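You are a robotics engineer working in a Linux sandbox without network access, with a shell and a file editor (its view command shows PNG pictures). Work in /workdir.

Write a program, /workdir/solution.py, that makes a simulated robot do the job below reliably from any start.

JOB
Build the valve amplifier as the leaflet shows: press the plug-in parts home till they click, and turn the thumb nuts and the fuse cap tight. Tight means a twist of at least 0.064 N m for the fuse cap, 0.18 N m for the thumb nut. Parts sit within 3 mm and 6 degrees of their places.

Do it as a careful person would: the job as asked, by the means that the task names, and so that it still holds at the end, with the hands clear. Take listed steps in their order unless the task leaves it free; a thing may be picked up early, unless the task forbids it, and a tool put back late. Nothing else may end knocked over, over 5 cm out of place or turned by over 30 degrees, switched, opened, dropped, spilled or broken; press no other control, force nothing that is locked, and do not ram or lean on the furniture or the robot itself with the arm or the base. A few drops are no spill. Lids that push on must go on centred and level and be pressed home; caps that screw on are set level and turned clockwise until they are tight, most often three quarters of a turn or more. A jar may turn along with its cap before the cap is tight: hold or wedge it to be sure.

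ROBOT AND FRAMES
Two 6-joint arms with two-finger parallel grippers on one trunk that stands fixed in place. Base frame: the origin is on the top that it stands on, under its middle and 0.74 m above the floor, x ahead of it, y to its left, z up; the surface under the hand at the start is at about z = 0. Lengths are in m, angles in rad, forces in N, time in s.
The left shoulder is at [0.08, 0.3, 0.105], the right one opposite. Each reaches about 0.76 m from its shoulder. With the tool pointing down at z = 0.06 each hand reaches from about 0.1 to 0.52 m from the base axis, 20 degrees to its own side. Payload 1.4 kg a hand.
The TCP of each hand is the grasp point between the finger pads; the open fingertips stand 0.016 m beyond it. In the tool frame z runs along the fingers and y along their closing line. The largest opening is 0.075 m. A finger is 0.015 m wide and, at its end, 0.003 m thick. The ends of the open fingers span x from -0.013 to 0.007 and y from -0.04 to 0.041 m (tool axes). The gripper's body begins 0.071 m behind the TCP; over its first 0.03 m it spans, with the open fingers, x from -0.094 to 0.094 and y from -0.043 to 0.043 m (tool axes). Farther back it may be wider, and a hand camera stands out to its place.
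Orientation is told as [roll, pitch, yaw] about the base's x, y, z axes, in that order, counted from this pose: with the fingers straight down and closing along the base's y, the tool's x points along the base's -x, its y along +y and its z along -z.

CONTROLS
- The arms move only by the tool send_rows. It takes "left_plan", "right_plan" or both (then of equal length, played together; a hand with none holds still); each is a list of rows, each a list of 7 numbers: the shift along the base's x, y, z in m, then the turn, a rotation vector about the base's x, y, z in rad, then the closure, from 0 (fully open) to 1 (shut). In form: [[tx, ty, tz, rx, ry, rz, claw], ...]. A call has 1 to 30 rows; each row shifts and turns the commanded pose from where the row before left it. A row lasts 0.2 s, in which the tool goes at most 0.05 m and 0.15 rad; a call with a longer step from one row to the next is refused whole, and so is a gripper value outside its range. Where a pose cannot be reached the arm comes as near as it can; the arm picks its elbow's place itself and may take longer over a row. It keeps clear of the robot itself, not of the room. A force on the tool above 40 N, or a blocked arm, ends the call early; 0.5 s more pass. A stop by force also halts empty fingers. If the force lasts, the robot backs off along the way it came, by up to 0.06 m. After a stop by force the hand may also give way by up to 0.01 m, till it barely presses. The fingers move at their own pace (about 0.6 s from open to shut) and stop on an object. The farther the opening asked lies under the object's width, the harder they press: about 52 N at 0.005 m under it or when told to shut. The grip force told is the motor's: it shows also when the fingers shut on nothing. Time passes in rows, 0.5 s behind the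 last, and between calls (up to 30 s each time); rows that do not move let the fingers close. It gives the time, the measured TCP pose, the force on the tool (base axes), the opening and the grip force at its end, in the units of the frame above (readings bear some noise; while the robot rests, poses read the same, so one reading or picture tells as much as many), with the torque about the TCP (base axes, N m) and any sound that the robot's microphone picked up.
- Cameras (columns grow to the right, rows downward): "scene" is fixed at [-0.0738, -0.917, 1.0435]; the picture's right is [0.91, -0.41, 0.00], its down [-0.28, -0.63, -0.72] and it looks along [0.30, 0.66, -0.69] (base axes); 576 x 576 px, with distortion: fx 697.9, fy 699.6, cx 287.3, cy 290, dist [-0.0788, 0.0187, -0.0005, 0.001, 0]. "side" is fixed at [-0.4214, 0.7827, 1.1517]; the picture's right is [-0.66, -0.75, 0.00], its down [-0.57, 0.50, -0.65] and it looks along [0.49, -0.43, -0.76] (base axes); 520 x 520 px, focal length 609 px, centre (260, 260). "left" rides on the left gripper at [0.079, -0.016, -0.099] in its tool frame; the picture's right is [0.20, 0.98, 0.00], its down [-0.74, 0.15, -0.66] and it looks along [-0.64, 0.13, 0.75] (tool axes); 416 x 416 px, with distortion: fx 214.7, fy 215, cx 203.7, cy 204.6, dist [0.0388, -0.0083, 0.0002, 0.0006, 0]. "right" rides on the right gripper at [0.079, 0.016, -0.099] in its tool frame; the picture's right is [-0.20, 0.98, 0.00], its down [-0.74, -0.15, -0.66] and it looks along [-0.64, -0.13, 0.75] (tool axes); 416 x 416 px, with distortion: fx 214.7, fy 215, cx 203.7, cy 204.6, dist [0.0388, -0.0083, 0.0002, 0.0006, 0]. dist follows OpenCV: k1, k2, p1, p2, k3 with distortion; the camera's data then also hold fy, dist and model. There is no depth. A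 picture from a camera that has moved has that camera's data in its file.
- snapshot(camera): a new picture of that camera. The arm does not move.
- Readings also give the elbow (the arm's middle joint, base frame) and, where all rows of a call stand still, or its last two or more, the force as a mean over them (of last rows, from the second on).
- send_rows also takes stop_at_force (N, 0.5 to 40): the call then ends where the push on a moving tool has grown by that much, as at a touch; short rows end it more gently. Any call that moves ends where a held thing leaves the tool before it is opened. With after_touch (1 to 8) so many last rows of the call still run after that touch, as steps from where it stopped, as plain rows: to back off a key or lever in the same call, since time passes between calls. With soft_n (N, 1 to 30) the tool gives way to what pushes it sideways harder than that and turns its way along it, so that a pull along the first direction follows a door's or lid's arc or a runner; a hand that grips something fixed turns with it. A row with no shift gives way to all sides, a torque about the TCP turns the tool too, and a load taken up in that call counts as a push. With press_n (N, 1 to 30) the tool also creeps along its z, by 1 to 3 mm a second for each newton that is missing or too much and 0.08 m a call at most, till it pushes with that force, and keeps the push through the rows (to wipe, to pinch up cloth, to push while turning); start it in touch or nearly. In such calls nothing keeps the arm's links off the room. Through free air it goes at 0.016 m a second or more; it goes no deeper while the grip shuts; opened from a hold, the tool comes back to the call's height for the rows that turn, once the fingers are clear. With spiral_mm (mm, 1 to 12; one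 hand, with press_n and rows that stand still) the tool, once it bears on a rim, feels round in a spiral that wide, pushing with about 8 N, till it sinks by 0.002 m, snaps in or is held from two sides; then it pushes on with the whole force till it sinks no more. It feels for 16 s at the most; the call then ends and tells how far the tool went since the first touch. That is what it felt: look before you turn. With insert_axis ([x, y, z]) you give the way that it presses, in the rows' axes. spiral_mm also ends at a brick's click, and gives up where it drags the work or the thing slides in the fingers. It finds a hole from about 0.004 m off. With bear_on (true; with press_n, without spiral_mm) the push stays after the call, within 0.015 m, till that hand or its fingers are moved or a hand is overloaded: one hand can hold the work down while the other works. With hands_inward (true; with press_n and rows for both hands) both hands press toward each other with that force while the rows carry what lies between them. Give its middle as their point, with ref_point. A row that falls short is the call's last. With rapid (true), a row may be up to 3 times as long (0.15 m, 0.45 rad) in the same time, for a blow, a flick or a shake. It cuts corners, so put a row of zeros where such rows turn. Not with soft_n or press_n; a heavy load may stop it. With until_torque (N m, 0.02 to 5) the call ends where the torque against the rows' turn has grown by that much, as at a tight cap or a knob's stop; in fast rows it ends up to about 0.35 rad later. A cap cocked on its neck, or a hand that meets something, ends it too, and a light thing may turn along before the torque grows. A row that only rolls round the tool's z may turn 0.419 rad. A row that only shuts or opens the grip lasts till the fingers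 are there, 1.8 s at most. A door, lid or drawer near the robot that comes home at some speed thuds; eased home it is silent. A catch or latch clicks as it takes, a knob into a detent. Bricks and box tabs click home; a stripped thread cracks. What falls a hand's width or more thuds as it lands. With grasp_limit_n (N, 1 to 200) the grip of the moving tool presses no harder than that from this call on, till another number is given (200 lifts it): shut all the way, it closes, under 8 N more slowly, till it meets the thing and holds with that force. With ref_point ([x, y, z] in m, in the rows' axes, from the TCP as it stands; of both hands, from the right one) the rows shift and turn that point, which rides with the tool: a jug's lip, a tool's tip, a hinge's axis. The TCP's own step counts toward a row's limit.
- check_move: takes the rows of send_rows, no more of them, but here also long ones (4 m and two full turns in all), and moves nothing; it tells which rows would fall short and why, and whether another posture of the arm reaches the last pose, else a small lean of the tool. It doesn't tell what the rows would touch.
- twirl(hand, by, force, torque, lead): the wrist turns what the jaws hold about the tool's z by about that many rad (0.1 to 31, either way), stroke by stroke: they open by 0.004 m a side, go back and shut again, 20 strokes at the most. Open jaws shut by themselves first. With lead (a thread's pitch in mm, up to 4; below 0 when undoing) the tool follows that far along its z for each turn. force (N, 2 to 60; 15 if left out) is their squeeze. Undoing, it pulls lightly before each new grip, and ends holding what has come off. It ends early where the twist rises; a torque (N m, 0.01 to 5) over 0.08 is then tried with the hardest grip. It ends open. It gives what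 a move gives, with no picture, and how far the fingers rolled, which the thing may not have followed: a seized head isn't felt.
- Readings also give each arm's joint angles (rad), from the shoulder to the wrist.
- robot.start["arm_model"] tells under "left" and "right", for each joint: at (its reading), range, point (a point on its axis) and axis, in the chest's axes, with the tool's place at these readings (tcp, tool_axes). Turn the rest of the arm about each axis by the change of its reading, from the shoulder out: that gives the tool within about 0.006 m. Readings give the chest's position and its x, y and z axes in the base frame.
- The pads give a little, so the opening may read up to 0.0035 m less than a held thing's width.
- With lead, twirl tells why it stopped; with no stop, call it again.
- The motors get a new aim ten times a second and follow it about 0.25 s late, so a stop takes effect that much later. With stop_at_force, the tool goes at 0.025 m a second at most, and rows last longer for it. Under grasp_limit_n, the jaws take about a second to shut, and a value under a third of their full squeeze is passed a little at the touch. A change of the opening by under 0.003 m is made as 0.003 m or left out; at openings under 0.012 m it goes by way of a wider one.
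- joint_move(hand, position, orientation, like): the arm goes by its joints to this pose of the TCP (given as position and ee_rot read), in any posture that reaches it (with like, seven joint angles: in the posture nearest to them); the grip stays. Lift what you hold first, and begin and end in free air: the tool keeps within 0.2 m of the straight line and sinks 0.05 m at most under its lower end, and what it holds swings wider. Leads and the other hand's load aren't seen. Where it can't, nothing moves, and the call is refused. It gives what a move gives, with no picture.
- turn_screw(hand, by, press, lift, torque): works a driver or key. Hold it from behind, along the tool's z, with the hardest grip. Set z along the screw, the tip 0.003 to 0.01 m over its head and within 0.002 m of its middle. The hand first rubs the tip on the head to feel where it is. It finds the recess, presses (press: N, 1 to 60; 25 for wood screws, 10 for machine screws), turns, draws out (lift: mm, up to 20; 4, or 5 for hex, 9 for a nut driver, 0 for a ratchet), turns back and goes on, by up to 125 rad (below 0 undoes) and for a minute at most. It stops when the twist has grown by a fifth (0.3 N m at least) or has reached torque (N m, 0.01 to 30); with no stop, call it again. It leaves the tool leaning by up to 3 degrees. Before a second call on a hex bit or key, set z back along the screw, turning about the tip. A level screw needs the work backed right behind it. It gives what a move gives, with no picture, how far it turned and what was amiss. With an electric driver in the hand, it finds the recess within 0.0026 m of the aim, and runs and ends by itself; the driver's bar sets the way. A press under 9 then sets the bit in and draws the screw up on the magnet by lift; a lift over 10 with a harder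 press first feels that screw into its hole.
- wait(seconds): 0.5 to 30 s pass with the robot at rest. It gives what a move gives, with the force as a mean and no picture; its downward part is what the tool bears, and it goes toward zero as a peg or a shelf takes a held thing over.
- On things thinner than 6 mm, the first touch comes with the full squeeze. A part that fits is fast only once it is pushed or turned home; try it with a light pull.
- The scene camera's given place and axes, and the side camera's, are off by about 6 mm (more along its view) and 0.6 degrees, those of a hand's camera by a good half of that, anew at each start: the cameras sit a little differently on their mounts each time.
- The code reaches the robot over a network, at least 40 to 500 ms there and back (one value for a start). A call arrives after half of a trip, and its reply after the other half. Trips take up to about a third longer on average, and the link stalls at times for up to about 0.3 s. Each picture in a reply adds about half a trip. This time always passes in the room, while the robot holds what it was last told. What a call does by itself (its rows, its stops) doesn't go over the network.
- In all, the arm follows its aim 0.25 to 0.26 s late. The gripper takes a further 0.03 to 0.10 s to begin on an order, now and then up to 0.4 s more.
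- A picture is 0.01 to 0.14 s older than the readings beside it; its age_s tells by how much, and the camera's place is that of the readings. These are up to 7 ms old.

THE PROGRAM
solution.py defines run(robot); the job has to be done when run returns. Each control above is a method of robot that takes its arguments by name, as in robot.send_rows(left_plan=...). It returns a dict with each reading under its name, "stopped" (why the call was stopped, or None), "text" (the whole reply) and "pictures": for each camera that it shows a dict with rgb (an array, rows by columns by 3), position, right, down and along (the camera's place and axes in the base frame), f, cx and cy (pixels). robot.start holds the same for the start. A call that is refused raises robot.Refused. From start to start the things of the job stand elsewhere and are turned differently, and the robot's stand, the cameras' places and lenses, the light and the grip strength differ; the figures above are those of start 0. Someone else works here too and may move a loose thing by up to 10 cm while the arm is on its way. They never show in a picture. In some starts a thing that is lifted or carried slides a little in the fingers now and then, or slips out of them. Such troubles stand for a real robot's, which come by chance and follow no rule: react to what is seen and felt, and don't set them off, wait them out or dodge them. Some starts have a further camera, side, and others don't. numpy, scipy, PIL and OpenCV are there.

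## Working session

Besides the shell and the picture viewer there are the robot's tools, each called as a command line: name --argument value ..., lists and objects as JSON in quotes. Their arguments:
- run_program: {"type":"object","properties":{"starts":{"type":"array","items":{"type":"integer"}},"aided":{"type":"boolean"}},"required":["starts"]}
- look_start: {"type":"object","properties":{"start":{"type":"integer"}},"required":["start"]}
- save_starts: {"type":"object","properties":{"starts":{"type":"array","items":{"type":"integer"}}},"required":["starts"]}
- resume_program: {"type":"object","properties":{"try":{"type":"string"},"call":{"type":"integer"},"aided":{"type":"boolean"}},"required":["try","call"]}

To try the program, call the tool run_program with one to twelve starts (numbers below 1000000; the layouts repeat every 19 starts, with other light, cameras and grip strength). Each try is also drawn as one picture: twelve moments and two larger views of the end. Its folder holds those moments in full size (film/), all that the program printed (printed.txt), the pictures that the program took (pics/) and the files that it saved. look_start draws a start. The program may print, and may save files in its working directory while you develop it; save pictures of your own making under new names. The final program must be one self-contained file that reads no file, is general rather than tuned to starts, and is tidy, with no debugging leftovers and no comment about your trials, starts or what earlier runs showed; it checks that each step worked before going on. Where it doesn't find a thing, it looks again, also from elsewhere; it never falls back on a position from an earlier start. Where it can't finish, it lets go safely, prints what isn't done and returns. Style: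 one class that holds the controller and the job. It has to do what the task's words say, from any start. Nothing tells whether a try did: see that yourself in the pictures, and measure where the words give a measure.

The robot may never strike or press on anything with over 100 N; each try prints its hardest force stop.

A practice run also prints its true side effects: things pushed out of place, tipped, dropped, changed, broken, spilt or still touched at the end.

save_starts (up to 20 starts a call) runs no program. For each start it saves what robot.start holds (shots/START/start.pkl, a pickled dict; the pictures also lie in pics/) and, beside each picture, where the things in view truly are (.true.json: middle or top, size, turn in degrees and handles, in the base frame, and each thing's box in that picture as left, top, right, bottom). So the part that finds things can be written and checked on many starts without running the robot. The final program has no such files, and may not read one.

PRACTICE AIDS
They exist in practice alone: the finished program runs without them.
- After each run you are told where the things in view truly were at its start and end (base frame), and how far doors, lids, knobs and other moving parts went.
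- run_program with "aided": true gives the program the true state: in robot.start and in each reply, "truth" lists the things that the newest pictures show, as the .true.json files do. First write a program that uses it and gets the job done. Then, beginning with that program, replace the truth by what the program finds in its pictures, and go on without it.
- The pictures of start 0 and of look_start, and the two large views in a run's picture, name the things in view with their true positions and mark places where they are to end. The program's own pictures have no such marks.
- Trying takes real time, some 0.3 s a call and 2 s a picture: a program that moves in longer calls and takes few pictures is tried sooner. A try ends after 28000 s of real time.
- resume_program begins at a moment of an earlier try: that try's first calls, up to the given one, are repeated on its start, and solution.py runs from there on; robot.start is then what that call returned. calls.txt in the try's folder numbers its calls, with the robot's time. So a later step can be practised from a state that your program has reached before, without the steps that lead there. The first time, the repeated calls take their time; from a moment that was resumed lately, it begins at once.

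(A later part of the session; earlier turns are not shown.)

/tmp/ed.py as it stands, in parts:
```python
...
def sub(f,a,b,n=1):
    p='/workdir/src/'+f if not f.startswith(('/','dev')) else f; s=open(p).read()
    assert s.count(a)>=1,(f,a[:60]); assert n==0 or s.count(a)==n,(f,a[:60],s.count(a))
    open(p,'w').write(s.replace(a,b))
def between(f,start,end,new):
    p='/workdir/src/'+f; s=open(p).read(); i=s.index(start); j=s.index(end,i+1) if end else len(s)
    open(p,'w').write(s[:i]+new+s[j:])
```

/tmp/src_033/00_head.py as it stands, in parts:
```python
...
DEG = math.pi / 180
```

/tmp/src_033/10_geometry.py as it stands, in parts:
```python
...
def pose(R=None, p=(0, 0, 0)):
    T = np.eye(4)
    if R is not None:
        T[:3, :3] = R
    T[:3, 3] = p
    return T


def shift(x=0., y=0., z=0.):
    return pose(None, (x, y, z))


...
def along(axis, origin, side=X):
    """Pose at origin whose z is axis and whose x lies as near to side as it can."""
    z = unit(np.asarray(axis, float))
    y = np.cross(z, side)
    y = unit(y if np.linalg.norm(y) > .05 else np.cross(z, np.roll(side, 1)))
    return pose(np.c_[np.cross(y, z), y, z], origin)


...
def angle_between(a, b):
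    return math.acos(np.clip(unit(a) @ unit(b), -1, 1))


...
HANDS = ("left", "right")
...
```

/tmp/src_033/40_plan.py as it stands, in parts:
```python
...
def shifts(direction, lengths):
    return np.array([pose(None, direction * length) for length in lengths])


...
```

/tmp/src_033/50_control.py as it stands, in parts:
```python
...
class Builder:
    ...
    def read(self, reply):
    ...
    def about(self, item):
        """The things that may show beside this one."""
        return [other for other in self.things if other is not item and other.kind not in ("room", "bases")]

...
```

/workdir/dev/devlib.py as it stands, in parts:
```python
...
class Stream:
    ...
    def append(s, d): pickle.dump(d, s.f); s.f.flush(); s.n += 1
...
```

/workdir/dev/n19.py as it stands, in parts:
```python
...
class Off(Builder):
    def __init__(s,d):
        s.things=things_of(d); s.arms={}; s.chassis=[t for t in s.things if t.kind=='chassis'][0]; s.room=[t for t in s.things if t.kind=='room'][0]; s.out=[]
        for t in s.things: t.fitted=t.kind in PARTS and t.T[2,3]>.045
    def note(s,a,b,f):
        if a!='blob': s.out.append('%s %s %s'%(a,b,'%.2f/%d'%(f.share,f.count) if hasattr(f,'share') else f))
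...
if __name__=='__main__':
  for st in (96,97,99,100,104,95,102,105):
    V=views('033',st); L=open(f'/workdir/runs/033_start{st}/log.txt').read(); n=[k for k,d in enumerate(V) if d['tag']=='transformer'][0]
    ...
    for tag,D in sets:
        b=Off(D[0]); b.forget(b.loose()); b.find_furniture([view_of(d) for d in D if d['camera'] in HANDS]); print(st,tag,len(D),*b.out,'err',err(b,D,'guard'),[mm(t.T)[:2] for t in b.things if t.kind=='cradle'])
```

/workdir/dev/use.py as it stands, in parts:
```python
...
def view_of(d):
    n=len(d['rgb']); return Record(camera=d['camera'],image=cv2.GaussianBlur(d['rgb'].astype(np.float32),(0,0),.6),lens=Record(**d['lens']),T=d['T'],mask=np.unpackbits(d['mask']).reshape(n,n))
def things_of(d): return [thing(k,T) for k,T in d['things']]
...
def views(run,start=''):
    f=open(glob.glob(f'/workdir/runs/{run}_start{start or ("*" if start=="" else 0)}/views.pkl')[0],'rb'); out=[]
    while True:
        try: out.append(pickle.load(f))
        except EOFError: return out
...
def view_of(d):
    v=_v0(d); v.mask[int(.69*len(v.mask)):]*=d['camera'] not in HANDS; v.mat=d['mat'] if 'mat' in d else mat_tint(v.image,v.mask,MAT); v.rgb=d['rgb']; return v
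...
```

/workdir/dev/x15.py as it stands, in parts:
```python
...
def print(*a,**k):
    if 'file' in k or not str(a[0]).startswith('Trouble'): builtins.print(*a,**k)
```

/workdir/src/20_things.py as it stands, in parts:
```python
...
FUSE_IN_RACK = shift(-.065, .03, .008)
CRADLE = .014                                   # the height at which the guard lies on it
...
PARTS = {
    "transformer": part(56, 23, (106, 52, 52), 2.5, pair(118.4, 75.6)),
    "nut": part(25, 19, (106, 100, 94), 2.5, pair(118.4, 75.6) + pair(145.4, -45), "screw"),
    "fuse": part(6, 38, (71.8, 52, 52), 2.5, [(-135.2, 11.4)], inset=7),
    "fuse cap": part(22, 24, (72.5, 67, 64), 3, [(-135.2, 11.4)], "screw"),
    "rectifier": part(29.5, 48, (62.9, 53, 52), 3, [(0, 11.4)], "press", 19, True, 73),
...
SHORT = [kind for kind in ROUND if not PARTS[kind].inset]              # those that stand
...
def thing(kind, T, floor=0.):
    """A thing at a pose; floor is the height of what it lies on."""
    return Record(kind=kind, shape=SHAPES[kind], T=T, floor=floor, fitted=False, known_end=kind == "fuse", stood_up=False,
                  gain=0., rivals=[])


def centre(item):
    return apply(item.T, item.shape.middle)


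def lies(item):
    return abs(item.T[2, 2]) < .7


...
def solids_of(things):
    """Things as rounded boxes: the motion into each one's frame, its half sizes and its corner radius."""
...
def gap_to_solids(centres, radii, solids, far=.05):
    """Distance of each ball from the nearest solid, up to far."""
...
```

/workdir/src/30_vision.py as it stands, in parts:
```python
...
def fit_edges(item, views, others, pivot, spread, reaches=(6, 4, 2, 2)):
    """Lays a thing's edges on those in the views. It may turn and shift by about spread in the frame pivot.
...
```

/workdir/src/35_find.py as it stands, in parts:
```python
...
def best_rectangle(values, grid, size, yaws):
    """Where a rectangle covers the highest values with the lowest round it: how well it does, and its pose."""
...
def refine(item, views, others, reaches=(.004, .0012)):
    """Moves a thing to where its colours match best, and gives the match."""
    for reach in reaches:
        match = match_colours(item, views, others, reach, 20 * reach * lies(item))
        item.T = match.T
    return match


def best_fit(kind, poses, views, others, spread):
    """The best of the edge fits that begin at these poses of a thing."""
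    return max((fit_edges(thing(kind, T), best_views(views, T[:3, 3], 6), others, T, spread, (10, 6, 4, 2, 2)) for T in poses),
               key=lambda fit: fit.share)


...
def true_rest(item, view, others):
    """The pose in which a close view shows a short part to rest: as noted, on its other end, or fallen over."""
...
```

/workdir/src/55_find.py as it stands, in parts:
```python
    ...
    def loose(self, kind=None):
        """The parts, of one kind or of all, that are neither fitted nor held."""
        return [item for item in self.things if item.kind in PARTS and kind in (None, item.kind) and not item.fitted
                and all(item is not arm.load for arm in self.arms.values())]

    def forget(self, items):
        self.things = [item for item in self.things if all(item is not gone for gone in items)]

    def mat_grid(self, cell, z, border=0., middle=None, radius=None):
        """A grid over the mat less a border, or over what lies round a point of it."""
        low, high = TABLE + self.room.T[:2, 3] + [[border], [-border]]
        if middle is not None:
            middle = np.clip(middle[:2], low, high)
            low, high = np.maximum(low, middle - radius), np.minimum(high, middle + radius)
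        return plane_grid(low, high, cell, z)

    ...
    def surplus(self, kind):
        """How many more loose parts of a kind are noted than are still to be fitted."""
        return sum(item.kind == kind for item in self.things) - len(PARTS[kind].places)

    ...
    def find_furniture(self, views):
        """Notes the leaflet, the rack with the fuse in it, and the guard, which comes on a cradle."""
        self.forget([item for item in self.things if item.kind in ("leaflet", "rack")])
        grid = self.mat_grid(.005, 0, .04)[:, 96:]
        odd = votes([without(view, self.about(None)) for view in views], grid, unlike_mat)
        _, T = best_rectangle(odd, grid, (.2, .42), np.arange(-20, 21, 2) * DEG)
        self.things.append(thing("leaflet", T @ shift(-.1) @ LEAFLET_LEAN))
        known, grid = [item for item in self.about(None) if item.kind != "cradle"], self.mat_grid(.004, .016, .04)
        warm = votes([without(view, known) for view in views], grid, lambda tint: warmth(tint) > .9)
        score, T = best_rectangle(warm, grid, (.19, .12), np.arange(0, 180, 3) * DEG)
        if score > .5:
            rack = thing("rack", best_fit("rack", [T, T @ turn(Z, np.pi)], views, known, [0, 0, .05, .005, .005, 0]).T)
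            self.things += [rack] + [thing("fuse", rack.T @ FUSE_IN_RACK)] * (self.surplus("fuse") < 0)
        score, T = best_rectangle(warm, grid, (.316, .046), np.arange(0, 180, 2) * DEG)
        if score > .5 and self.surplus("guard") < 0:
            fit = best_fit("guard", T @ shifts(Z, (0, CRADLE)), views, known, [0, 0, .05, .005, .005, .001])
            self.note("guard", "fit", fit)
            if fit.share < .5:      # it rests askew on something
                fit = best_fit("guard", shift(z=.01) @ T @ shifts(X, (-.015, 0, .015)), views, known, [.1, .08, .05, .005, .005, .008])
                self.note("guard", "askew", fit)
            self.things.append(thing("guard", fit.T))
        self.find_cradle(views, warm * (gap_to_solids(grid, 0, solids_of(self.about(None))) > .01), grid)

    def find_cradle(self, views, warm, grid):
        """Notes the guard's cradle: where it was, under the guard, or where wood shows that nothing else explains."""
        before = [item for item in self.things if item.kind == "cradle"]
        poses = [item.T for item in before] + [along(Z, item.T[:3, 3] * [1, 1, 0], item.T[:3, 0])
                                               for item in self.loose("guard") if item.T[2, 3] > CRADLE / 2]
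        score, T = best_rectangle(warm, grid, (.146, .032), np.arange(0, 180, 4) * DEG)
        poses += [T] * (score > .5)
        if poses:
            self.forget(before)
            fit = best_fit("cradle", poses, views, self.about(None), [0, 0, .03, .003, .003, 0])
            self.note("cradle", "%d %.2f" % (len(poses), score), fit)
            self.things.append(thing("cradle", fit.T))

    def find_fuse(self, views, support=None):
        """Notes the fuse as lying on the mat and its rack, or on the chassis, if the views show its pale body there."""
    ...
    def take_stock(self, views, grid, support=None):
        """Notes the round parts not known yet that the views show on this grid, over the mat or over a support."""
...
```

```bash
cd /workdir; cat > /tmp/e.py <<'EOF'
exec(open('/workdir/dev/ed.py').read())
sub('55_find.py','''        poses += [T] * (score > .5)
''','''        if score > .5:
            poses.append(T)
''')
sub('55_find.py','''            self.things += [rack] + [thing("fuse", rack.T @ FUSE_IN_RACK)] * (self.surplus("fuse") < 0)
''','''            self.things.append(rack)
            if self.surplus("fuse") < 0:
                self.things.append(thing("fuse", rack.T @ FUSE_IN_RACK))
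''')
EOF
python3 /tmp/e.py; python3 dev/n19.py | sed 's/array//g'
```

```text
96 first 27 guard fit 0.71/2646 cradle 1 0.30 0.54/524 err (([-1.1,  1.4, -0.8]), 0, 0) [([ 360.4, -310. ])]
96 drop 45 cradle 1 0.40 0.59/1213 err None [([ 359.9, -310.2])]
97 first 27 guard fit 0.71/1922 cradle 1 0.30 0.54/396 err (([ 1. , -0.7,  0.6]), 0, 0) [([ 327.3, -336.1])]
97 drop 24 guard fit 0.75/2202 cradle 1 0.37 0.57/1021 err None [([ 327.2, -336.4])]
99 first 52 guard fit 0.67/2391 cradle 1 0.30 0.59/457 err (([-0.7, -0.3,  0.5]), 0, 0) [([ 304.8, -209. ])]
99 drop 61 cradle 1 0.43 0.68/1202 err None [([ 305.5, -207.9])]
100 first 26 guard fit 0.66/1818 cradle 1 0.30 0.63/319 err (([ 2.7, -1.7,  0.6]), 0, 0) [([ 364.7, -700.3])]
104 first 26 guard fit 0.62/2742 cradle 1 0.30 0.55/492 err (([-0. , -0.6,  0.6]), 0, 0) [([ 452.4, -235.5])]
104 drop 85 cradle 1 0.35 0.61/1349 err None [([ 451.9, -235.2])]
95 first 28 guard fit 0.68/2339 cradle 1 0.29 0.61/412 err (([-4.2,  3.3,  1.4]), 0, 0) [([ 371.7, -314.6])]
102 first 28 guard fit 0.64/1834 cradle 1 0.30 0.49/478 err (([ 0.5, -0.7, -2.6]), 0, 0) [([ 347.3, -697.2])]
105 first 27 guard fit 0.63/1806 cradle 1 0.29 0.59/346 err (([ 1.1, -2.8,  2.5]), 0, 0) [([ 328.2, -218.1])]
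```

```bash
cd /workdir; sed -i "s/t.fitted=t.kind in PARTS and t.T\[2,3\]>.045/t.fitted=t.kind in PARTS and t.T[2,3]>.045 and t.kind!='guard'/; s/b.forget(b.loose()); b.find/b.forget(b.loose()+[t for t in b.things if t.kind=='cradle' and len(sys.argv)>1]); b.find/; s/(96,97,99,100,104,95,102,105)/(96,97,99,104)/; s/sets=\[('first'.*/sets=[]/" dev/n19.py; python3 dev/n19.py | sed 's/array//g' & python3 dev/n19.py x | sed 's/array//g; s/^/   nocradle /'; wait
```

```text
96 drop 45 guard fit 0.35/1888 guard askew 0.67/1733 cradle 2 0.35 0.59/1213 err (([-0.5,  2.5, -1.8]), 6, 7) [([ 359.9, -310.2])]
97 drop 24 guard fit 0.75/2202 cradle 1 0.37 0.57/1021 err None [([ 327.2, -336.4])]
99 drop 61 guard fit 0.48/2017 guard askew 0.68/1806 cradle 2 0.30 0.65/1260 err (([-0.8, -1. , -0.2]), 3, 3) [([ 305.4, -208. ])]
104 drop 85 guard fit 0.79/2036 cradle 1 0.31 0.61/1349 err (([-0.3, -0.5, -0.9]), 0, 0) [([ 451.9, -235.2])]
   nocradle 96 drop 45 guard fit 0.35/1888 guard askew 0.67/1733 cradle 2 0.71 0.62/1214 err (([-0.5,  2.5, -1.8]), 6, 7) [([ 360.2, -310.3])]
   nocradle 97 drop 24 guard fit 0.75/2202 cradle 1 0.70 0.59/1020 err None [([ 327.2, -336.3])]
   nocradle 99 drop 61 guard fit 0.48/2017 guard askew 0.68/1806 cradle 2 0.71 0.66/1261 err (([-0.8, -1. , -0.2]), 3, 3) [([ 305.4, -207.9])]
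   nocradle 104 drop 85 guard fit 0.79/2036 cradle 1 0.71 0.62/1348 err (([-0.3, -0.5, -0.9]), 0, 0) [([ 451.6, -235. ])]
```

```bash
cd /workdir; cat > /tmp/e.py <<'EOF'
exec(open('/workdir/dev/ed.py').read())
between('55_find.py','''            fit = best_fit("guard", T @ shifts(Z''','''    def find_fuse(''','''            level = best_fit("guard", T @ shifts(Z, (0, CRADLE)), views, known, [0, 0, .05, .005, .005, .001])
            askew = best_fit("guard", shift(z=.01) @ T @ shifts(X, (-.015, 0, .015)), views, known, [.1, .08, .05, .005, .005, .008])
            self.note("guard", "level %.2f askew" % level.share, askew)
            self.things.append(thing("guard", askew.T if askew.share > level.share + .08 else level.T))
        self.find_cradle(views, warm, grid)

    def find_cradle(self, views, warm, grid):
        """Notes the guard's cradle: where it was, under the guard, or where wood shows that nothing else explains."""
        before = [item for item in self.things if item.kind == "cradle"]
        self.forget(before)
        poses = [item.T for item in before] + [along(Z, item.T[:3, 3] * [1, 1, 0], item.T[:3, 0])
                                               for item in self.loose("guard") if item.T[2, 3] > CRADLE / 2]
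        bare = gap_to_solids(grid, 0, solids_of(self.about(None))) > .01
        score, T = best_rectangle(warm * bare, grid, (.146, .032), np.arange(0, 180, 4) * DEG)
        if score > .55:
            poses.append(T)
        if poses:
            fit = best_fit("cradle", poses, views, self.about(None), [0, 0, .03, .003, .003, 0])
            self.note("cradle", "%d %.2f" % (len(poses), score), fit)
            self.things.append(thing("cradle", fit.T))

''')
EOF
python3 /tmp/e.py; cat > dev/n20.py <<'EOF'
# the first survey, done anew offline, against what was noted then; and the close views of short parts
__name__='x'; exec(open('/workdir/dev/n19.py').read())
for name in sys.argv[1:]:
    run,st=name.split('_'); V=views(run,st); n=[k for k,d in enumerate(V) if d['tag']=='transformer'][0]; D=[d for d in V[:n] if d['tag']=='survey' and d['camera'] in HANDS]
    b=Off(D[0]); b.forget(b.loose()+[t for t in b.things if t.kind=='cradle']); W=[view_of(d) for d in D]; t0=time.time(); b.find_furniture(W); b.take_stock(W,b.mat_grid(.002,.01,.03))
    old=things_of(V[n]); diff=[]
    for t in b.loose():
        o=min(old,key=lambda o:np.linalg.norm(centre(o)-centre(t)))
        if o.kind!=t.kind or np.linalg.norm(centre(o)-centre(t))>.006 or abs(abs(o.T[:3,2]@t.T[:3,2])-1)>.1 or (t.kind in SHORT and t.T[2,2]<.9): diff.append((t.kind,o.kind,(centre(t)*1e3).round(),round(t.T[2,2]),int(t.gain)))
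    sw=[]; cnt=0
    for k,d in enumerate(V[n:-1],n):
        h=d['camera']
        if h in HANDS and d['tag'] in SHORT and not d['arms'][h]['load'] and V[k+1]['arms'][h]['load']==d['tag']:
            th=[t for t in things_of(d) if t.kind not in('room','bases')]; it=min([t for t in th if t.kind==d['tag']],key=lambda t:np.linalg.norm(centre(t)-d['arms'][h]['tool'][:3,3])); oth=[t for t in th if t is not it]
            v=view_of(d); refine(it,[v],oth); it.T=fit_edges(it,[v],oth,pose(None,centre(it)),[0,0,.1*lies(it),.004,.004,.0005],(8,5,3,2)).T; T=true_rest(it,v,oth); cnt+=1
            if angle_between(T[:3,2],it.T[:3,2])>.4: sw.append((it.kind,d['n'],round(it.T[2,2]),round(T[2,2])))
    print(name,'%.0fs'%(time.time()-t0),*b.out,{k:b.surplus(k) for k in PARTS if b.surplus(k)},diff,'picks',cnt,sw,flush=True)
EOF
export OMP_NUM_THREADS=1 OPENBLAS_NUM_THREADS=1; (python3 dev/n20.py 030_63 030_80 030_83 030_84 030_87 030_88 033_98 033_97 > /tmp/o1 2>&1 & python3 dev/n20.py 030_89 030_90 030_91 030_92 030_93 030_94 033_101 033_104 > /tmp/o2 2>&1; wait); cat /tmp/o1 /tmp/o2 | sed 's/array//g' | cut -c1-260
```

```text
030_63 16s guard level 0.79 askew 0.80/2606 cradle 1 0.30 0.64/518 {} [] picks 11 []
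030_80 21s guard level 0.69 askew 0.70/2128 cradle 1 0.31 0.59/525 {'can': 3} [('can', 'nut', ([608.,  13.,  14.]), 0, 1939), ('can', 'transformer', ([674.,  15.,  14.]), 0, 1741), ('can', 'transformer', ([711.,  17.,  25.]), 1, 1112)] picks 11 []
030_83 13s guard level 0.61 askew 0.63/2240 cradle 1 0.30 0.62/448 {} [] picks 10 []
030_84 15s guard level 0.69 askew 0.70/1584 cradle 1 0.29 0.46/380 {} [] picks 10 []
030_87 17s guard level 0.79 askew 0.80/2076 cradle 1 0.29 0.56/481 {} [] picks 11 []
030_88 16s guard level 0.71 askew 0.72/2252 cradle 1 0.29 0.60/443 {} [] picks 10 []
033_98 15s guard level 0.70 askew 0.70/1806 cradle 1 0.30 0.41/400 {} [] picks 6 [('fuse cap', 607, 1, 0)]
033_97 13s guard level 0.71 askew 0.70/1920 cradle 1 0.30 0.54/396 {} [] picks 7 []
030_89 15s guard level 0.64 askew 0.69/1767 cradle 1 0.30 0.49/364 {} [] picks 4 []
030_90 17s guard level 0.69 askew 0.71/2307 cradle 1 0.29 0.48/395 {} [] picks 6 []
030_91 17s guard level 0.62 askew 0.63/2707 cradle 1 0.30 0.46/562 {} [] picks 5 []
030_92 16s guard level 0.79 askew 0.80/1411 cradle 1 0.30 0.68/207 {} [] picks 9 []
030_93 19s guard level 0.77 askew 0.78/2675 cradle 1 0.30 0.63/435 {} [] picks 12 []
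030_94 16s guard level 0.71 askew 0.75/1845 cradle 1 0.30 0.53/397 {} [] picks 13 []
033_101 17s guard level 0.68 askew 0.70/2027 cradle 1 0.30 0.67/360 {} [] picks 6 [('fuse cap', 650, 1, 0)]
033_104 15s guard level 0.62 askew 0.63/2742 cradle 1 0.30 0.55/492 {} [] picks 9 []
```

```bash
cd /workdir; ls; cat build.sh; wc -l src/*.py; cat dev/m1.sh; cat dev/m1.py
```

```text
build.sh
dev
lg.sh
pics
runs
shots
solution.py
src
start0
v
#!/bin/bash
# usage: build.sh [experiment files]; without any, the final program (development hooks taken out)
cd /workdir
if [ -z "$1" ]; then cat src/*.py | grep -v '^ *self\.\(note\|trace\|slid\|stroke\)(' > solution.py; else cat src/*.py dev/devlib.py "$@" > solution.py; fi
python3 -c "import ast;ast.parse(open('/workdir/solution.py').read())" && wc -l solution.py
    14 src/00_head.py
   170 src/10_geometry.py
   184 src/20_things.py
   240 src/30_vision.py
   302 src/35_find.py
   237 src/40_plan.py
   313 src/50_control.py
   228 src/55_find.py
   323 src/60_handle.py
   220 src/70_fit.py
    69 src/80_job.py
  2300 total
cd /workdir; cp solution.py /tmp/sol_mock.py; A=(); B=(); i=0; for s in "$@"; do if (( i%2 )); then B+=($s); else A+=($s); fi; i=$((i+1)); done
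export OMP_NUM_THREADS=1 OPENBLAS_NUM_THREADS=1 SOL=/tmp/sol_mock.py
python3 dev/m1.py "${A[@]}" > /tmp/o1 2>&1 & python3 dev/m1.py "${B[@]}" > /tmp/o2 2>&1; wait; cat /tmp/o1 /tmp/o2 | sort -n
# offline planning over layouts with the stand-in: m1.py layouts...
__name__='x'; exec(open('/workdir/dev/mock.py').read())
on_its_head=lambda item,view,others:item.T[2,2]<0
def fake(b):
    b.locate=lambda item,view:True; b.check_load=lambda h,v:0; b.sight=lambda h:0; b.look=lambda c:0; b.survey=b.search=lambda *a:0
    def inspect(it): it.known_end=True; return True
    b.inspect=inspect
    def feel_in(h,P): b.glide(h,b.aim_at(h,shift(z=PARTS[b.arms[h].load.kind].entry-.005)@P)); return True
    def slide_down(h,P): b.glide(h,b.aim_at(h,shift(z=PARTS[b.arms[h].load.kind].rest)@P)); return b.height(h)
    old=b.travel
    def travel(h,goal,margin=.012,**kw):
        try: old(h,goal,margin,**kw)
        except RuntimeError:
            if os.environ.get('D'):
                a=b.arms[h]; W=max(a.width,OPEN*(1-a.claw)); print('   TRAVEL',h,margin,a.load and a.load.kind)
                for q in (b.posture(h),goal):
                    g=b.gaps(h,[q],b.surroundings(),W,b.load_balls(a.load,a.grip),b.other_balls(h))[0]; k=g.argmin(); c,r=b.balls(h,q,W,b.load_balls(a.load,a.grip))
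                    d=[(round(gap_to_solids(c[k+3][None],r[k+3],solids_of([t]))[0]*1e3),t.kind) for t in b.things if t is not a.load]
                    print('     q',q.round(2).tolist(),'jm %.2f'%joint_margin(q-a.model.zero),'tcp',mm(link_frames(b.root(h),q)[6]),'gap %.1f'%(g.min()*1e3),'ball',k+3,c[k+3]*1e3,min(d))
            raise
    b.travel=travel
    b.feel_in=lambda h,P,s: slide_down(h,P)>0
for L in map(int,sys.argv[1:]):
    m=Mock(); b=Dev(m); m.b=b; b.restore(f'/workdir/dev/states/{L}.pkl'); b.things.append(thing('bases',np.eye(4))); sync(m,b); fake(b); notes=[]; b.note=lambda *a:notes.append(a); t0=time.time(); out=[]
    for kind,k in STEPS:
        P=b.chassis.T@shift(*PARTS[kind].places[k]); notes.clear(); s=''
        try:
            h=b.fetch(kind,P); it=b.arms[h].load; b.insert(h,P)
            if PARTS[kind].fix=='screw': p=b.plan_strokes(it,P); s=' %s%d@%d'%(p.hand[0],5*len(p.tools),round(math.asin(p.lean[2,0])/DEG))
        except RuntimeError as e:
            import traceback; s=' !!'+str(e)+str([f.name for f in traceback.extract_tb(e.__traceback__)][1:]); b.checkpoint(f'fail_{L}_{kind[:3]}{k}')
            for a in b.arms.values():
                if a.load: b.forget([a.load]); a.load=None
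            b.things.append(thing(kind,shift(z=PARTS[kind].seat)@P)); b.things[-1].fitted=True
            for hh in HANDS: m.q[hh]=m.cmd[hh]=PARKED[hh].copy(); m.w[hh]=OPEN; b.arms[hh].claw=0; b.read(m.out()); b.arms[hh].aim=b.arms[hh].motor
        f=notes[0][2]; best=min(f.values(),key=lambda x:x[1]); r=[n[2] for n in notes if n[0]=='route']; rl=[n[2] for n in notes if n[0] in('relay','spot')]; br=[n[2] for n in notes if n[0]=='bring']
        if rl: out.append('R'*sum(n[0]=='spot' for n in notes)+''.join('~%d'%n[2][2] for n in notes if n[0]=='spot' and n[2][2])+''.join('_%d'%(n[2]*1e3) for n in notes if n[0]=='spare' and n[2]<.04)+''.join('(%s %s)'%(n[1],n[2][1]) for n in notes if n[0]=='relay' and n[2][1]>5))
        if best[1]>2.5 or '!!' in s or (s and int(s[2:].split('@')[0])<100) or (r and r[-1][1]>4) or (br and br[0]>2): out.append(f" {kind}{k} fit{best[1]} route{r[-1][1] if r else ''} bring{br}{s};")
    print(L,'%.0fs'%m.t,'cpu %.0f'%(time.time()-t0),''.join(out).replace('np.float64','').replace("'",''),flush=True)
```

```bash
cd /workdir; cat src/00_head.py src/10_geometry.py src/20_things.py
```

```text
"""Builds the valve amplifier of the leaflet with two arms."""
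import functools
import itertools
import math
from types import SimpleNamespace as Record

import cv2
import numpy as np
from scipy.spatial.distance import cdist
from scipy.spatial.transform import Rotation

MM = .001
DEG = math.pi / 180

# ---------------------------------------------------------------- rigid motions

X, Y, Z = np.eye(3)


def pose(R=None, p=(0, 0, 0)):
    T = np.eye(4)
    if R is not None:
        T[:3, :3] = R
    T[:3, 3] = p
    return T


def shift(x=0., y=0., z=0.):
    return pose(None, (x, y, z))


def turn(axis, angle):
    return pose(cv2.Rodrigues(np.asarray(axis, float) * angle)[0])


def inverse(T):
    return pose(T[:3, :3].T, -T[:3, :3].T @ T[:3, 3])


def from_twist(d):
    """Pose from a rotation vector and a shift."""
    return pose(cv2.Rodrigues(np.array(d[:3], float))[0], d[3:])


def to_twist(T):
    return np.r_[Rotation.from_matrix(T[:3, :3]).as_rotvec(), T[:3, 3]]


def apply(T, points):
    return np.asarray(points) @ T[:3, :3].T + T[:3, 3]


def unit(v):
    return v / (np.linalg.norm(v, axis=-1, keepdims=True) + 1e-12)


def along(axis, origin, side=X):
    """Pose at origin whose z is axis and whose x lies as near to side as it can."""
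    z = unit(np.asarray(axis, float))
    y = np.cross(z, side)
    y = unit(y if np.linalg.norm(y) > .05 else np.cross(z, np.roll(side, 1)))
    return pose(np.c_[np.cross(y, z), y, z], origin)


def planar(x, y, yaw):
    return shift(x, y) @ turn(Z, yaw)


def angle_between(a, b):
    return math.acos(np.clip(unit(a) @ unit(b), -1, 1))


# ---------------------------------------------------------------- the arms

HANDS = ("left", "right")
OTHER = {"left": "right", "right": "left"}
SIDE = {"left": 1, "right": -1}
ROOT = {hand: np.array([.06, .3 * SIDE[hand], .105]) for hand in HANDS}
DOWN = pose(np.diag([-1., 1, -1]))      # the tool, fingers down, at no roll, pitch or yaw
UPPER_ARM, FOREARM, WRIST, CRANK = .264, .2522, .0737, .2402
TCP = shift(.044, 0, .1666)             # seen from the last joint
OPEN = .075
LIFT = .025                             # how far a part is lifted straight off what it lies on
# Joints: base turn, shoulder, elbow, wrist pitch, wrist swing, roll.
JOINT_AXES = np.array([Z, Y, Y, Y, -X, Z])
JOINT_STEPS = np.array([[0, 0, 0], [.02, 0, 0], [0, 0, UPPER_ARM], [0, 0, FOREARM],
                        [0, 0, WRIST], [0, 0, 0]])
JOINT_ZERO = np.array([0, 0, -CRANK, CRANK, 0, 0])
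LOWER = np.array([-2.3, -1.2, .45, -1.5, -1.3, -2.02])
UPPER = np.array([2.3, 1.9, 2.95, 1.52, 1.3, 2.02])
BACKLASH = np.array([1.7, .6, 0, 0, 1.2, .6]) * 1e-3
CROSS = np.array([np.cross(np.eye(3), axis) for axis in JOINT_AXES])


def link_frames(root, q):
    """Frames of the six links and of the tool for joint angles q (..., 6)."""
    angle = (np.asarray(q) + JOINT_ZERO)[..., None, None]
    steps = np.zeros(angle.shape[:-2] + (4, 4))
    steps[..., :3, :3] = np.eye(3) + np.sin(angle) * CROSS + (1 - np.cos(angle)) * (CROSS @ CROSS)
    steps[..., :3, 3] = JOINT_STEPS
    steps[..., 3, 3] = 1
    frames = [root @ steps[..., 0, :, :]]
    for j in range(1, 6):
        frames.append(frames[-1] @ steps[..., j, :, :])
    return np.stack(frames + [frames[-1] @ TCP], -3)


def joint_angles(root, T):
    """Elbow-up joint angles for tool poses T (..., 4, 4); NaN where out of reach."""
    T = inverse(root) @ T @ inverse(TCP)
    w, tool_x, tool_z = T[..., :3, 3], T[..., :3, 0], T[..., :3, 2]
    base = np.arctan2(w[..., 1], w[..., 0])
    out = np.stack([np.cos(base), np.sin(base), 0 * base], -1)
    left = np.cross(Z, out)
    swing = np.arcsin(np.clip((tool_z * left).sum(-1), -1, 1))
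    pitch = np.arctan2((tool_z * out).sum(-1), tool_z[..., 2]) % (2 * np.pi)
    a = np.hypot(w[..., 0], w[..., 1]) - .02 - WRIST * np.sin(pitch)
    b = w[..., 2] - WRIST * np.cos(pitch)
    c = (a * a + b * b - UPPER_ARM ** 2 - FOREARM ** 2) / (2 * UPPER_ARM * FOREARM)
    bend = np.arccos(np.where(abs(c) <= 1, c, np.nan))
    shoulder = np.arctan2(a, b) - np.arctan2(FOREARM * np.sin(bend), UPPER_ARM + FOREARM * c)
    zero_x = out * np.cos(pitch)[..., None] - Z * np.sin(pitch)[..., None]
    roll = np.arctan2((tool_x * np.cross(tool_z, zero_x)).sum(-1), (tool_x * zero_x).sum(-1))
    return np.stack([base, shoulder, bend + CRANK, pitch - shoulder - bend - CRANK, swing, roll], -1)


def joint_lines(frames):
    """Direction of, and a point on, each joint's axis."""
    return np.einsum("...jab,jb->...ja", frames[..., :6, :3, :3], JOINT_AXES), frames[..., :6, :3, 3]


def gravity_load(root, q):
    """Moment of the hand's weight about each joint, per newton."""
    frames = link_frames(root, q)
    axes, points = joint_lines(frames)
    middle = frames[..., 5, :3, 3] + .04 * frames[..., 5, :3, 2]
    return (axes * np.cross(middle[..., None, :] - points, -Z)).sum(-1)


def joint_margin(q):
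    """How far the nearest joint is from its limit; negative beyond it or out of reach."""
    return np.nan_to_num(np.minimum(q - LOWER, UPPER - q).min(-1), nan=-1)


# The robot as balls: rows of x, y, z, radius in mm.
FINGER_SECTIONS = [(13, -5, 5, 3.4), (7, -11, 6, 4.5), (0, -17, 6, 6), (-8, -25, 7, 8),  # z, x from,
                   (-17, -34, 7, 10.5), (-28, -45, 8, 14), (-41, -60, 9, 20), (-57, -94, 10, 26)]  # to, thickness


def finger_balls():
    balls = []
    for z, x0, x1, thick in FINGER_SECTIONS:
        count = int(np.clip((x1 - x0) / thick + 1, 3, 6))
        balls += [(x, thick / 2, z, thick / 2 + .5) for x in np.linspace(x0 + thick / 2, x1 - thick / 2, count)]
    return np.array(balls) * MM


def hand_balls(hand):
    y = -16 * SIDE[hand]
    palm = [(x, side, -80, 17) for x in (-80, -55, -30, -5) for side in (-29, 0, 29)]
    motor = [(-44, 0, z, 33) for z in (-105, -135, -165)] + [(-78, side, -102, 18) for side in (-15, 15)]
    camera = [(88, y, -106, 25)] + [(x, y * (x + 44) / 127, -134 + (x + 44) * .22, 12) for x in (0, 20, 40, 60)]
    return np.array(palm + motor + camera) * MM


FINGER_BALLS = finger_balls()
HAND_BALLS = {hand: hand_balls(hand) for hand in HANDS}
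LINK_BALLS = np.array([  # link, then a ball in its frame
    (0, 0, 0, -70, 48), (0, 10, 0, -35, 48), (1, 0, 0, 0, 52), (1, 0, 0, 50, 44), (1, 0, 0, 95, 40),
    (1, 0, 0, 135, 40), (1, 0, 0, 175, 40), (1, 0, 0, 215, 46), (2, 0, 0, 0, 56), (2, -50, 0, 10, 46),
    (2, -50, 0, 55, 46), (2, -40, 0, 95, 42), (2, -30, 0, 135, 40), (2, -18, 0, 175, 40), (2, -5, 0, 215, 40),
    (3, 0, 0, 0, 46), (3, -25, 0, 35, 38), (3, -62, 0, 74, 42)])


def robot_balls(hand, frames, width, load=None):
    """Centres (..., n, 3) and radii of the balls of an arm: links, hand, fingers, then the load."""
    finger = FINGER_BALLS + [0, width / 2, 0, 0]
    tool = np.vstack([HAND_BALLS[hand], finger, finger * [1, -1, 1, 1]] + ([] if load is None else [load]))
    links = frames[..., LINK_BALLS[:, 0], :3, :]
    on_links = np.einsum("...nab,nb->...na", links[..., :3], LINK_BALLS[:, 1:4] * MM) + links[..., 3]
    on_tool = tool[:, :3] @ np.swapaxes(frames[..., 6, :3, :3], -1, -2) + frames[..., 6, None, :3, 3]
    return np.concatenate([on_links, on_tool], -2), np.r_[LINK_BALLS[:, 4] * MM, tool[:, 3]]



# ---------------------------------------------------------------- the things

COLOURS = dict(  # of the ends or the top, and of the sides
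    mat=[(65, 90, 105)] * 2, plate=[(160, 150, 130)] * 2, red=[(95, 30, 25), (60, 22, 26)],
    white=[(215, 205, 175), (135, 125, 100)], brass=[(140, 120, 55), (105, 88, 38)],
    copper=[(170, 125, 50), (130, 92, 35)], steel=[(150, 140, 120), (115, 107, 90)],
    brown=[(60, 45, 33), (38, 32, 25)], black=[(36, 36, 31), (22, 22, 19)], gold=[(125, 100, 40), (62, 56, 29)],
    cream=[(155, 153, 125), (85, 88, 75)], scarlet=[(110, 40, 33), (50, 23, 25)], blue=[(32, 54, 98)] * 2,
    grey=[(46, 60, 67)] * 2, core=[(52, 53, 45)] * 2, pins=[(63, 68, 65)] * 2, tin=[(102, 104, 92)] * 2,
    orange=[(160, 90, 55), (110, 58, 35)], wood=[(150, 110, 60), (90, 66, 38)], paper=[(185, 175, 150)] * 2,
    bore=[(20, 3, 3)] * 2)


def shape(tubes=(), boxes=(), spacing=2, pierced=False):
    """A thing as tubes (x, y, inner and outer radius, foot, top, colour) and boxes (corner, corner, colour) in mm.

    Tubes of glass are solid but do not show. In a pierced thing, the tubes' bores go through the boxes.
    """
    shows = np.array([item[-1] != "glass" for item in tubes], bool)
    colours = [COLOURS[item[-1]] for item in list(tubes) + list(boxes) if item[-1] != "glass"]
    tubes = np.array([item[:6] for item in tubes], float).reshape(-1, 6) * MM
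    boxes = np.array([item[:2] for item in boxes], float).reshape(-1, 2, 3) * MM
    corners = [(x + s * r, y + s * r, z) for x, y, _, r, z0, z1 in tubes for s, z in ((-1, z0), (1, z1))]
    corners = np.vstack([np.reshape(corners, (-1, 3)), boxes.reshape(-1, 3)])
    low, high = corners.min(0), corners.max(0)
    return Record(solid=tubes, tubes=tubes[shows], boxes=boxes, colours=np.array(colours, float), spacing=spacing * MM,
                  pierced=pierced, middle=(low + high) / 2, half=(high - low) / 2)


def turned(*rings):
    """A round part from rings (inner and outer radius, foot, top, colour); its z points up once it is fitted."""
    return shape([(0, 0) + ring for ring in rings])


def valve(length):
    return turned((0, 6.5, 0, 13.5, "pins"), (0, 10.7, 7, length - 7, "glass"), (0, 7, length - 7, length, "glass"),
                  (0, 8.2, 13.5, length - 10, "core"), (0, 5.5, length - 10, length - 7, "core"))


PLATE = 52
BOTH = (-1, 1)
CHASSIS = shape(
    [tube for s in BOTH for tube in (
        (s * 88, -45, 0, 13.3, PLATE, 59, "white"), (s * 29.3, -45, 0, 13.3, PLATE, 59, "white"),
        (s * 62.2, 11.4, 18, 20, PLATE, 60.5, "brass"), (s * 118.4, 75.6, 0, 2.9, PLATE, 103.4, "steel"),
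        (s * 145.4, -45, 0, 5, PLATE, 89, "copper"), (s * 145.4, -45, 0, 3, 89, 103, "steel"),
        (s * 58.1, -91.9, 0, 3, PLATE, 65.2, "steel"))]
    + [(0, 11.4, 9.4, 16.9, PLATE, 62.9, "brown"), (-135.2, 11.4, 0, 6.7, PLATE, 71.8, "black")],
    [((-157.4, -107.2, PLATE - .1), (157.4, 107.2, PLATE), "plate"), ((-165, -115, 12), (165, 115, 48.5), "red"),
     ((-43.8, 49.4, PLATE), (43.8, 105.4, 108.5), "black")], spacing=4.5)

WELLS = [(-65, -30, 9.7), (0, -30, 7.4), (0, 30, 7.4), (65, -30, 7.4), (65, 30, 7.4)]
RACK = 14
TOPS = {"chassis": (PLATE * MM, "plate"), "rack": (RACK * MM, "mat")}    # their heights, and what they are seen against
FUSE_IN_RACK = shift(-.065, .03, .008)
CRADLE = .014                                   # the height at which the guard lies on it
LEAFLET_LEAN = turn(Y, 30 * DEG)
TABLE = np.array([(-.09, -.65), (.8, .65)])     # about its middle

SHAPES = {
    "chassis": CHASSIS,
    "transformer": turned((3.4, 28, 0, 13, "black"), (3.4, 28, 13, 28.5, "gold"), (3.4, 28, 28.5, 42, "black")),
    "nut": turned((3.3, 7, 0, 3.5, "gold"), (3.3, 12.6, 3.5, 14, "gold"), (0, 3.3, 13.5, 13.6, "black")),
    "fuse": turned((0, 3, 0, 32, "cream")),
    "fuse cap": turned((7, 11.2, 0, 23.5, "scarlet"), (0, 7, .1, .2, "bore"), (0, 7, 23.4, 23.5, "scarlet")),
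    "rectifier": turned((0, 9, 0, 11, "core"), (0, 16, 11, 27, "brown"), (0, 14.8, 27, 80, "glass"), (0, 9, 80, 88, "glass"),
                        (0, 10.5, 27, 79, "core"), (0, 7, 79, 82, "core")),
    "capacitor": turned((0, 17, 0, 11, "blue"), (0, 17.6, 11, 51.8, "blue"), (0, 13.5, 51.8, 52, "grey")),
    "input valve": valve(54),
    "output valve": valve(77),
    "can": turned((12, 13.5, 0, 49, "tin"), (6, 13.5, 49, 50, "tin"), (0, 12, 1, 48.5, "black")),
    "guard": shape([(x, 0, 15, 16, 0, 5, "orange") for x in (-88, -29.3, 29.3, 88)],
                   [((-159, -23, 0), (159, 23, 5), "orange")], spacing=4, pierced=True),
    "knob": turned((3, 13.7, 0, 17.5, "cream"), (0, 3, .1, .2, "brown"), (0, 12.5, 17.5, 19, "cream"), (0, 8.8, 19, 19.2, "gold")),
    "rack": shape([(x, y, 0, r, RACK, RACK + .1, "brown") for x, y, r in WELLS] + [(-65, 30, 4, 9.7, RACK, 20, "wood")],
                  [((-95.5, -60.5, 0), (95.5, 60.5, RACK), "wood")], spacing=4),
    "cradle": shape([], [((-73, -16, 0), (73, 16, 7), "wood")] + [((x - 6, -30, 0), (x + 6, 30, 14), "wood")
                                                                 for x in (-58.7, 58.7)], spacing=3),
    "leaflet": shape([], [((0, -210, 0), (175, 210, 297), "paper")], spacing=8),
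    "stand": shape([(0, 0, 0, 52, 0, 45, "black"), (0, 0, 0, 40, 45, 110, "black"), (-22, 0, 0, 38, 110, 200, "black"),
                    (-65, 0, 0, 45, 200, 330, "black"), (-140, 0, 0, 75, 330, 900, "black")],
                   [((16, y - 104, 0), (104, y + 104, 4), "black") for y in (-300, 300)]),
    "bases": shape([], [((29, y - 108, 0), (91, y + 108, 53), "black") for y in (-300, 300)]),     # shunned by the arms
    "room": shape([], [((800, -900, 0), (900, 900, 900), "paper")] + [((-400, y - 50, 0), (900, y + 50, 900), "paper")
                                                                      for y in (-840, 840)]),
}


def part(width, hold, heights, sweep, places, fix=None, inset=0, glass=False, over=0):
    """How a part is fitted, in mm: its width; the TCP's height over its foot; the heights at which its foot meets its
    place, comes to rest, and is home; how far it is slid about to find the way in; its places on the chassis; and what
    makes it fast. A long part is taken off the mat at inset from its foot. Its foot travels at over, if that is given.
    """
    entry, rest, seat = np.array(heights) * MM
    return Record(width=width * MM, hold=hold * MM, entry=entry, rest=rest, seat=seat, sweep=sweep * MM,
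                  places=np.array(places) * MM, fix=fix, inset=inset * MM, glass=glass, over=max(over * MM, entry))


def pair(x, y):
    return [(x, y), (-x, y)]


PARTS = {
    "transformer": part(56, 23, (106, 52, 52), 2.5, pair(118.4, 75.6)),
    "nut": part(25, 19, (106, 100, 94), 2.5, pair(118.4, 75.6) + pair(145.4, -45), "screw"),
    "fuse": part(6, 38, (71.8, 52, 52), 2.5, [(-135.2, 11.4)], inset=7),
    "fuse cap": part(22, 24, (72.5, 67, 64), 3, [(-135.2, 11.4)], "screw"),
    "rectifier": part(29.5, 48, (62.9, 53, 52), 3, [(0, 11.4)], "press", 19, True, 73),
    "capacitor": part(35, 42, (60.5, 53, 52), 3, pair(62.2, 11.4), "press", 15),
    "input valve": part(21, 41, (59, 54, 53), 4, pair(29.3, -45), "press", 14, True, 69),
    "output valve": part(21, 44, (59, 54, 53), 4, pair(88, -45), "press", 14, True, 69),
    "can": part(26.5, 41, (107, 59, 59), 2, pair(29.3, -45), "press", 13),
    "guard": part(46, 9, (109.5, 89, 89), 2.5, [(0, -45)], over=131),
    "knob": part(27, 21, (65.2, 54, 53), 3, pair(58.1, -91.9), "press"),
}
THREADS = {"nut": Record(pitch=MM, squeeze=45, torque=.25), "fuse cap": Record(pitch=MM, squeeze=30, torque=.12)}
ROUND = [kind for kind in PARTS if kind not in ("fuse", "guard")]      # the parts that stand or lie on the mat
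SHORT = [kind for kind in ROUND if not PARTS[kind].inset]              # those that stand
STEPS = [(kind, number) for kind in PARTS for number in range(min(len(PARTS[kind].places), 2))]
STEPS[-2:-2] = [("nut", 2), ("nut", 3)]


def thing(kind, T, floor=0.):
    """A thing at a pose; floor is the height of what it lies on."""
    return Record(kind=kind, shape=SHAPES[kind], T=T, floor=floor, fitted=False, known_end=kind == "fuse", stood_up=False,
                  gain=0., rivals=[])


def centre(item):
    return apply(item.T, item.shape.middle)


def lies(item):
    return abs(item.T[2, 2]) < .7


def clearing(kind):
    """How far the hand has to rise to be clear of a part that it has fitted."""
    return max(2 * SHAPES[kind].middle[2] - PARTS[kind].hold, 0) + .028


def solids_of(things):
    """Things as rounded boxes: the motion into each one's frame, its half sizes and its corner radius."""
    frames, sizes = [], []
    for item in things:
        into = inverse(item.T)
        for x, y, _, r, z0, z1 in item.shape.solid:
            frames.append(shift(-x, -y, -(z0 + z1) / 2) @ into)
            sizes.append((r, r, (z1 - z0) / 2, r))
        for low, high in item.shape.boxes:
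            frames.append(shift(*-(low + high) / 2) @ into)
            sizes.append((*(high - low) / 2, 0))
    return Record(frames=np.reshape(frames, (-1, 4, 4)), sizes=np.reshape(sizes, (-1, 4)))


def gap_to_solids(centres, radii, solids, far=.05):
    """Distance of each ball from the nearest solid, up to far."""
    flat, radii = centres.reshape(-1, 3), np.broadcast_to(radii, centres.shape[:-1]).ravel()
    gap = np.full(len(flat), far)
    if len(solids.sizes):
        middles = -np.einsum("nba,nb->na", solids.frames[:, :3, :3], solids.frames[:, :3, 3])
        ball, solid = np.nonzero(cdist(flat, middles) - np.linalg.norm(solids.sizes[:, :3], axis=1) < (far + radii)[:, None])
        frames, sizes = solids.frames[solid], solids.sizes[solid]
        out = abs(np.einsum("nab,nb->na", frames[:, :3, :3], flat[ball]) + frames[:, :3, 3]) - sizes[:, :3]
        side = np.hypot(*np.maximum(out[:, :2] + sizes[:, 3:], 0).T) - sizes[:, 3]
        np.minimum.at(gap, ball, np.hypot(np.maximum(side, 0), np.maximum(out[:, 2], 0)) - radii[ball])
    return gap.reshape(centres.shape[:-1])


def balls_of(item):
    """Balls (x, y, z, radius) that fill a part, in its own frame."""
    balls = []
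    for _, _, _, r, z0, z1 in item.shape.solid[np.diff(item.shape.solid[:, 4:])[:, 0] > 1.2 * MM]:
        small = min(r, max((z1 - z0) / 2, 3 * MM))
        ring = [(0, 0)] if small > .7 * r else [((r - small) * math.cos(a), (r - small) * math.sin(a))
                                                for a in np.arange(8) * np.pi / 4]
        count = int(max(z1 - z0 - 2 * small, 0) / small + 1.9)
        balls += [(x, y, z, small) for x, y in ring for z in np.linspace(z0 + small, z1 - small, count)]
    for low, high in item.shape.boxes:
        balls += [(x, y, (low[2] + high[2]) / 2, 5 * MM) for x in np.linspace(low[0] + 4 * MM, high[0] - 4 * MM, 22)
                  for y in (low[1] + 4 * MM, high[1] - 4 * MM)]
    return np.array(balls)
```

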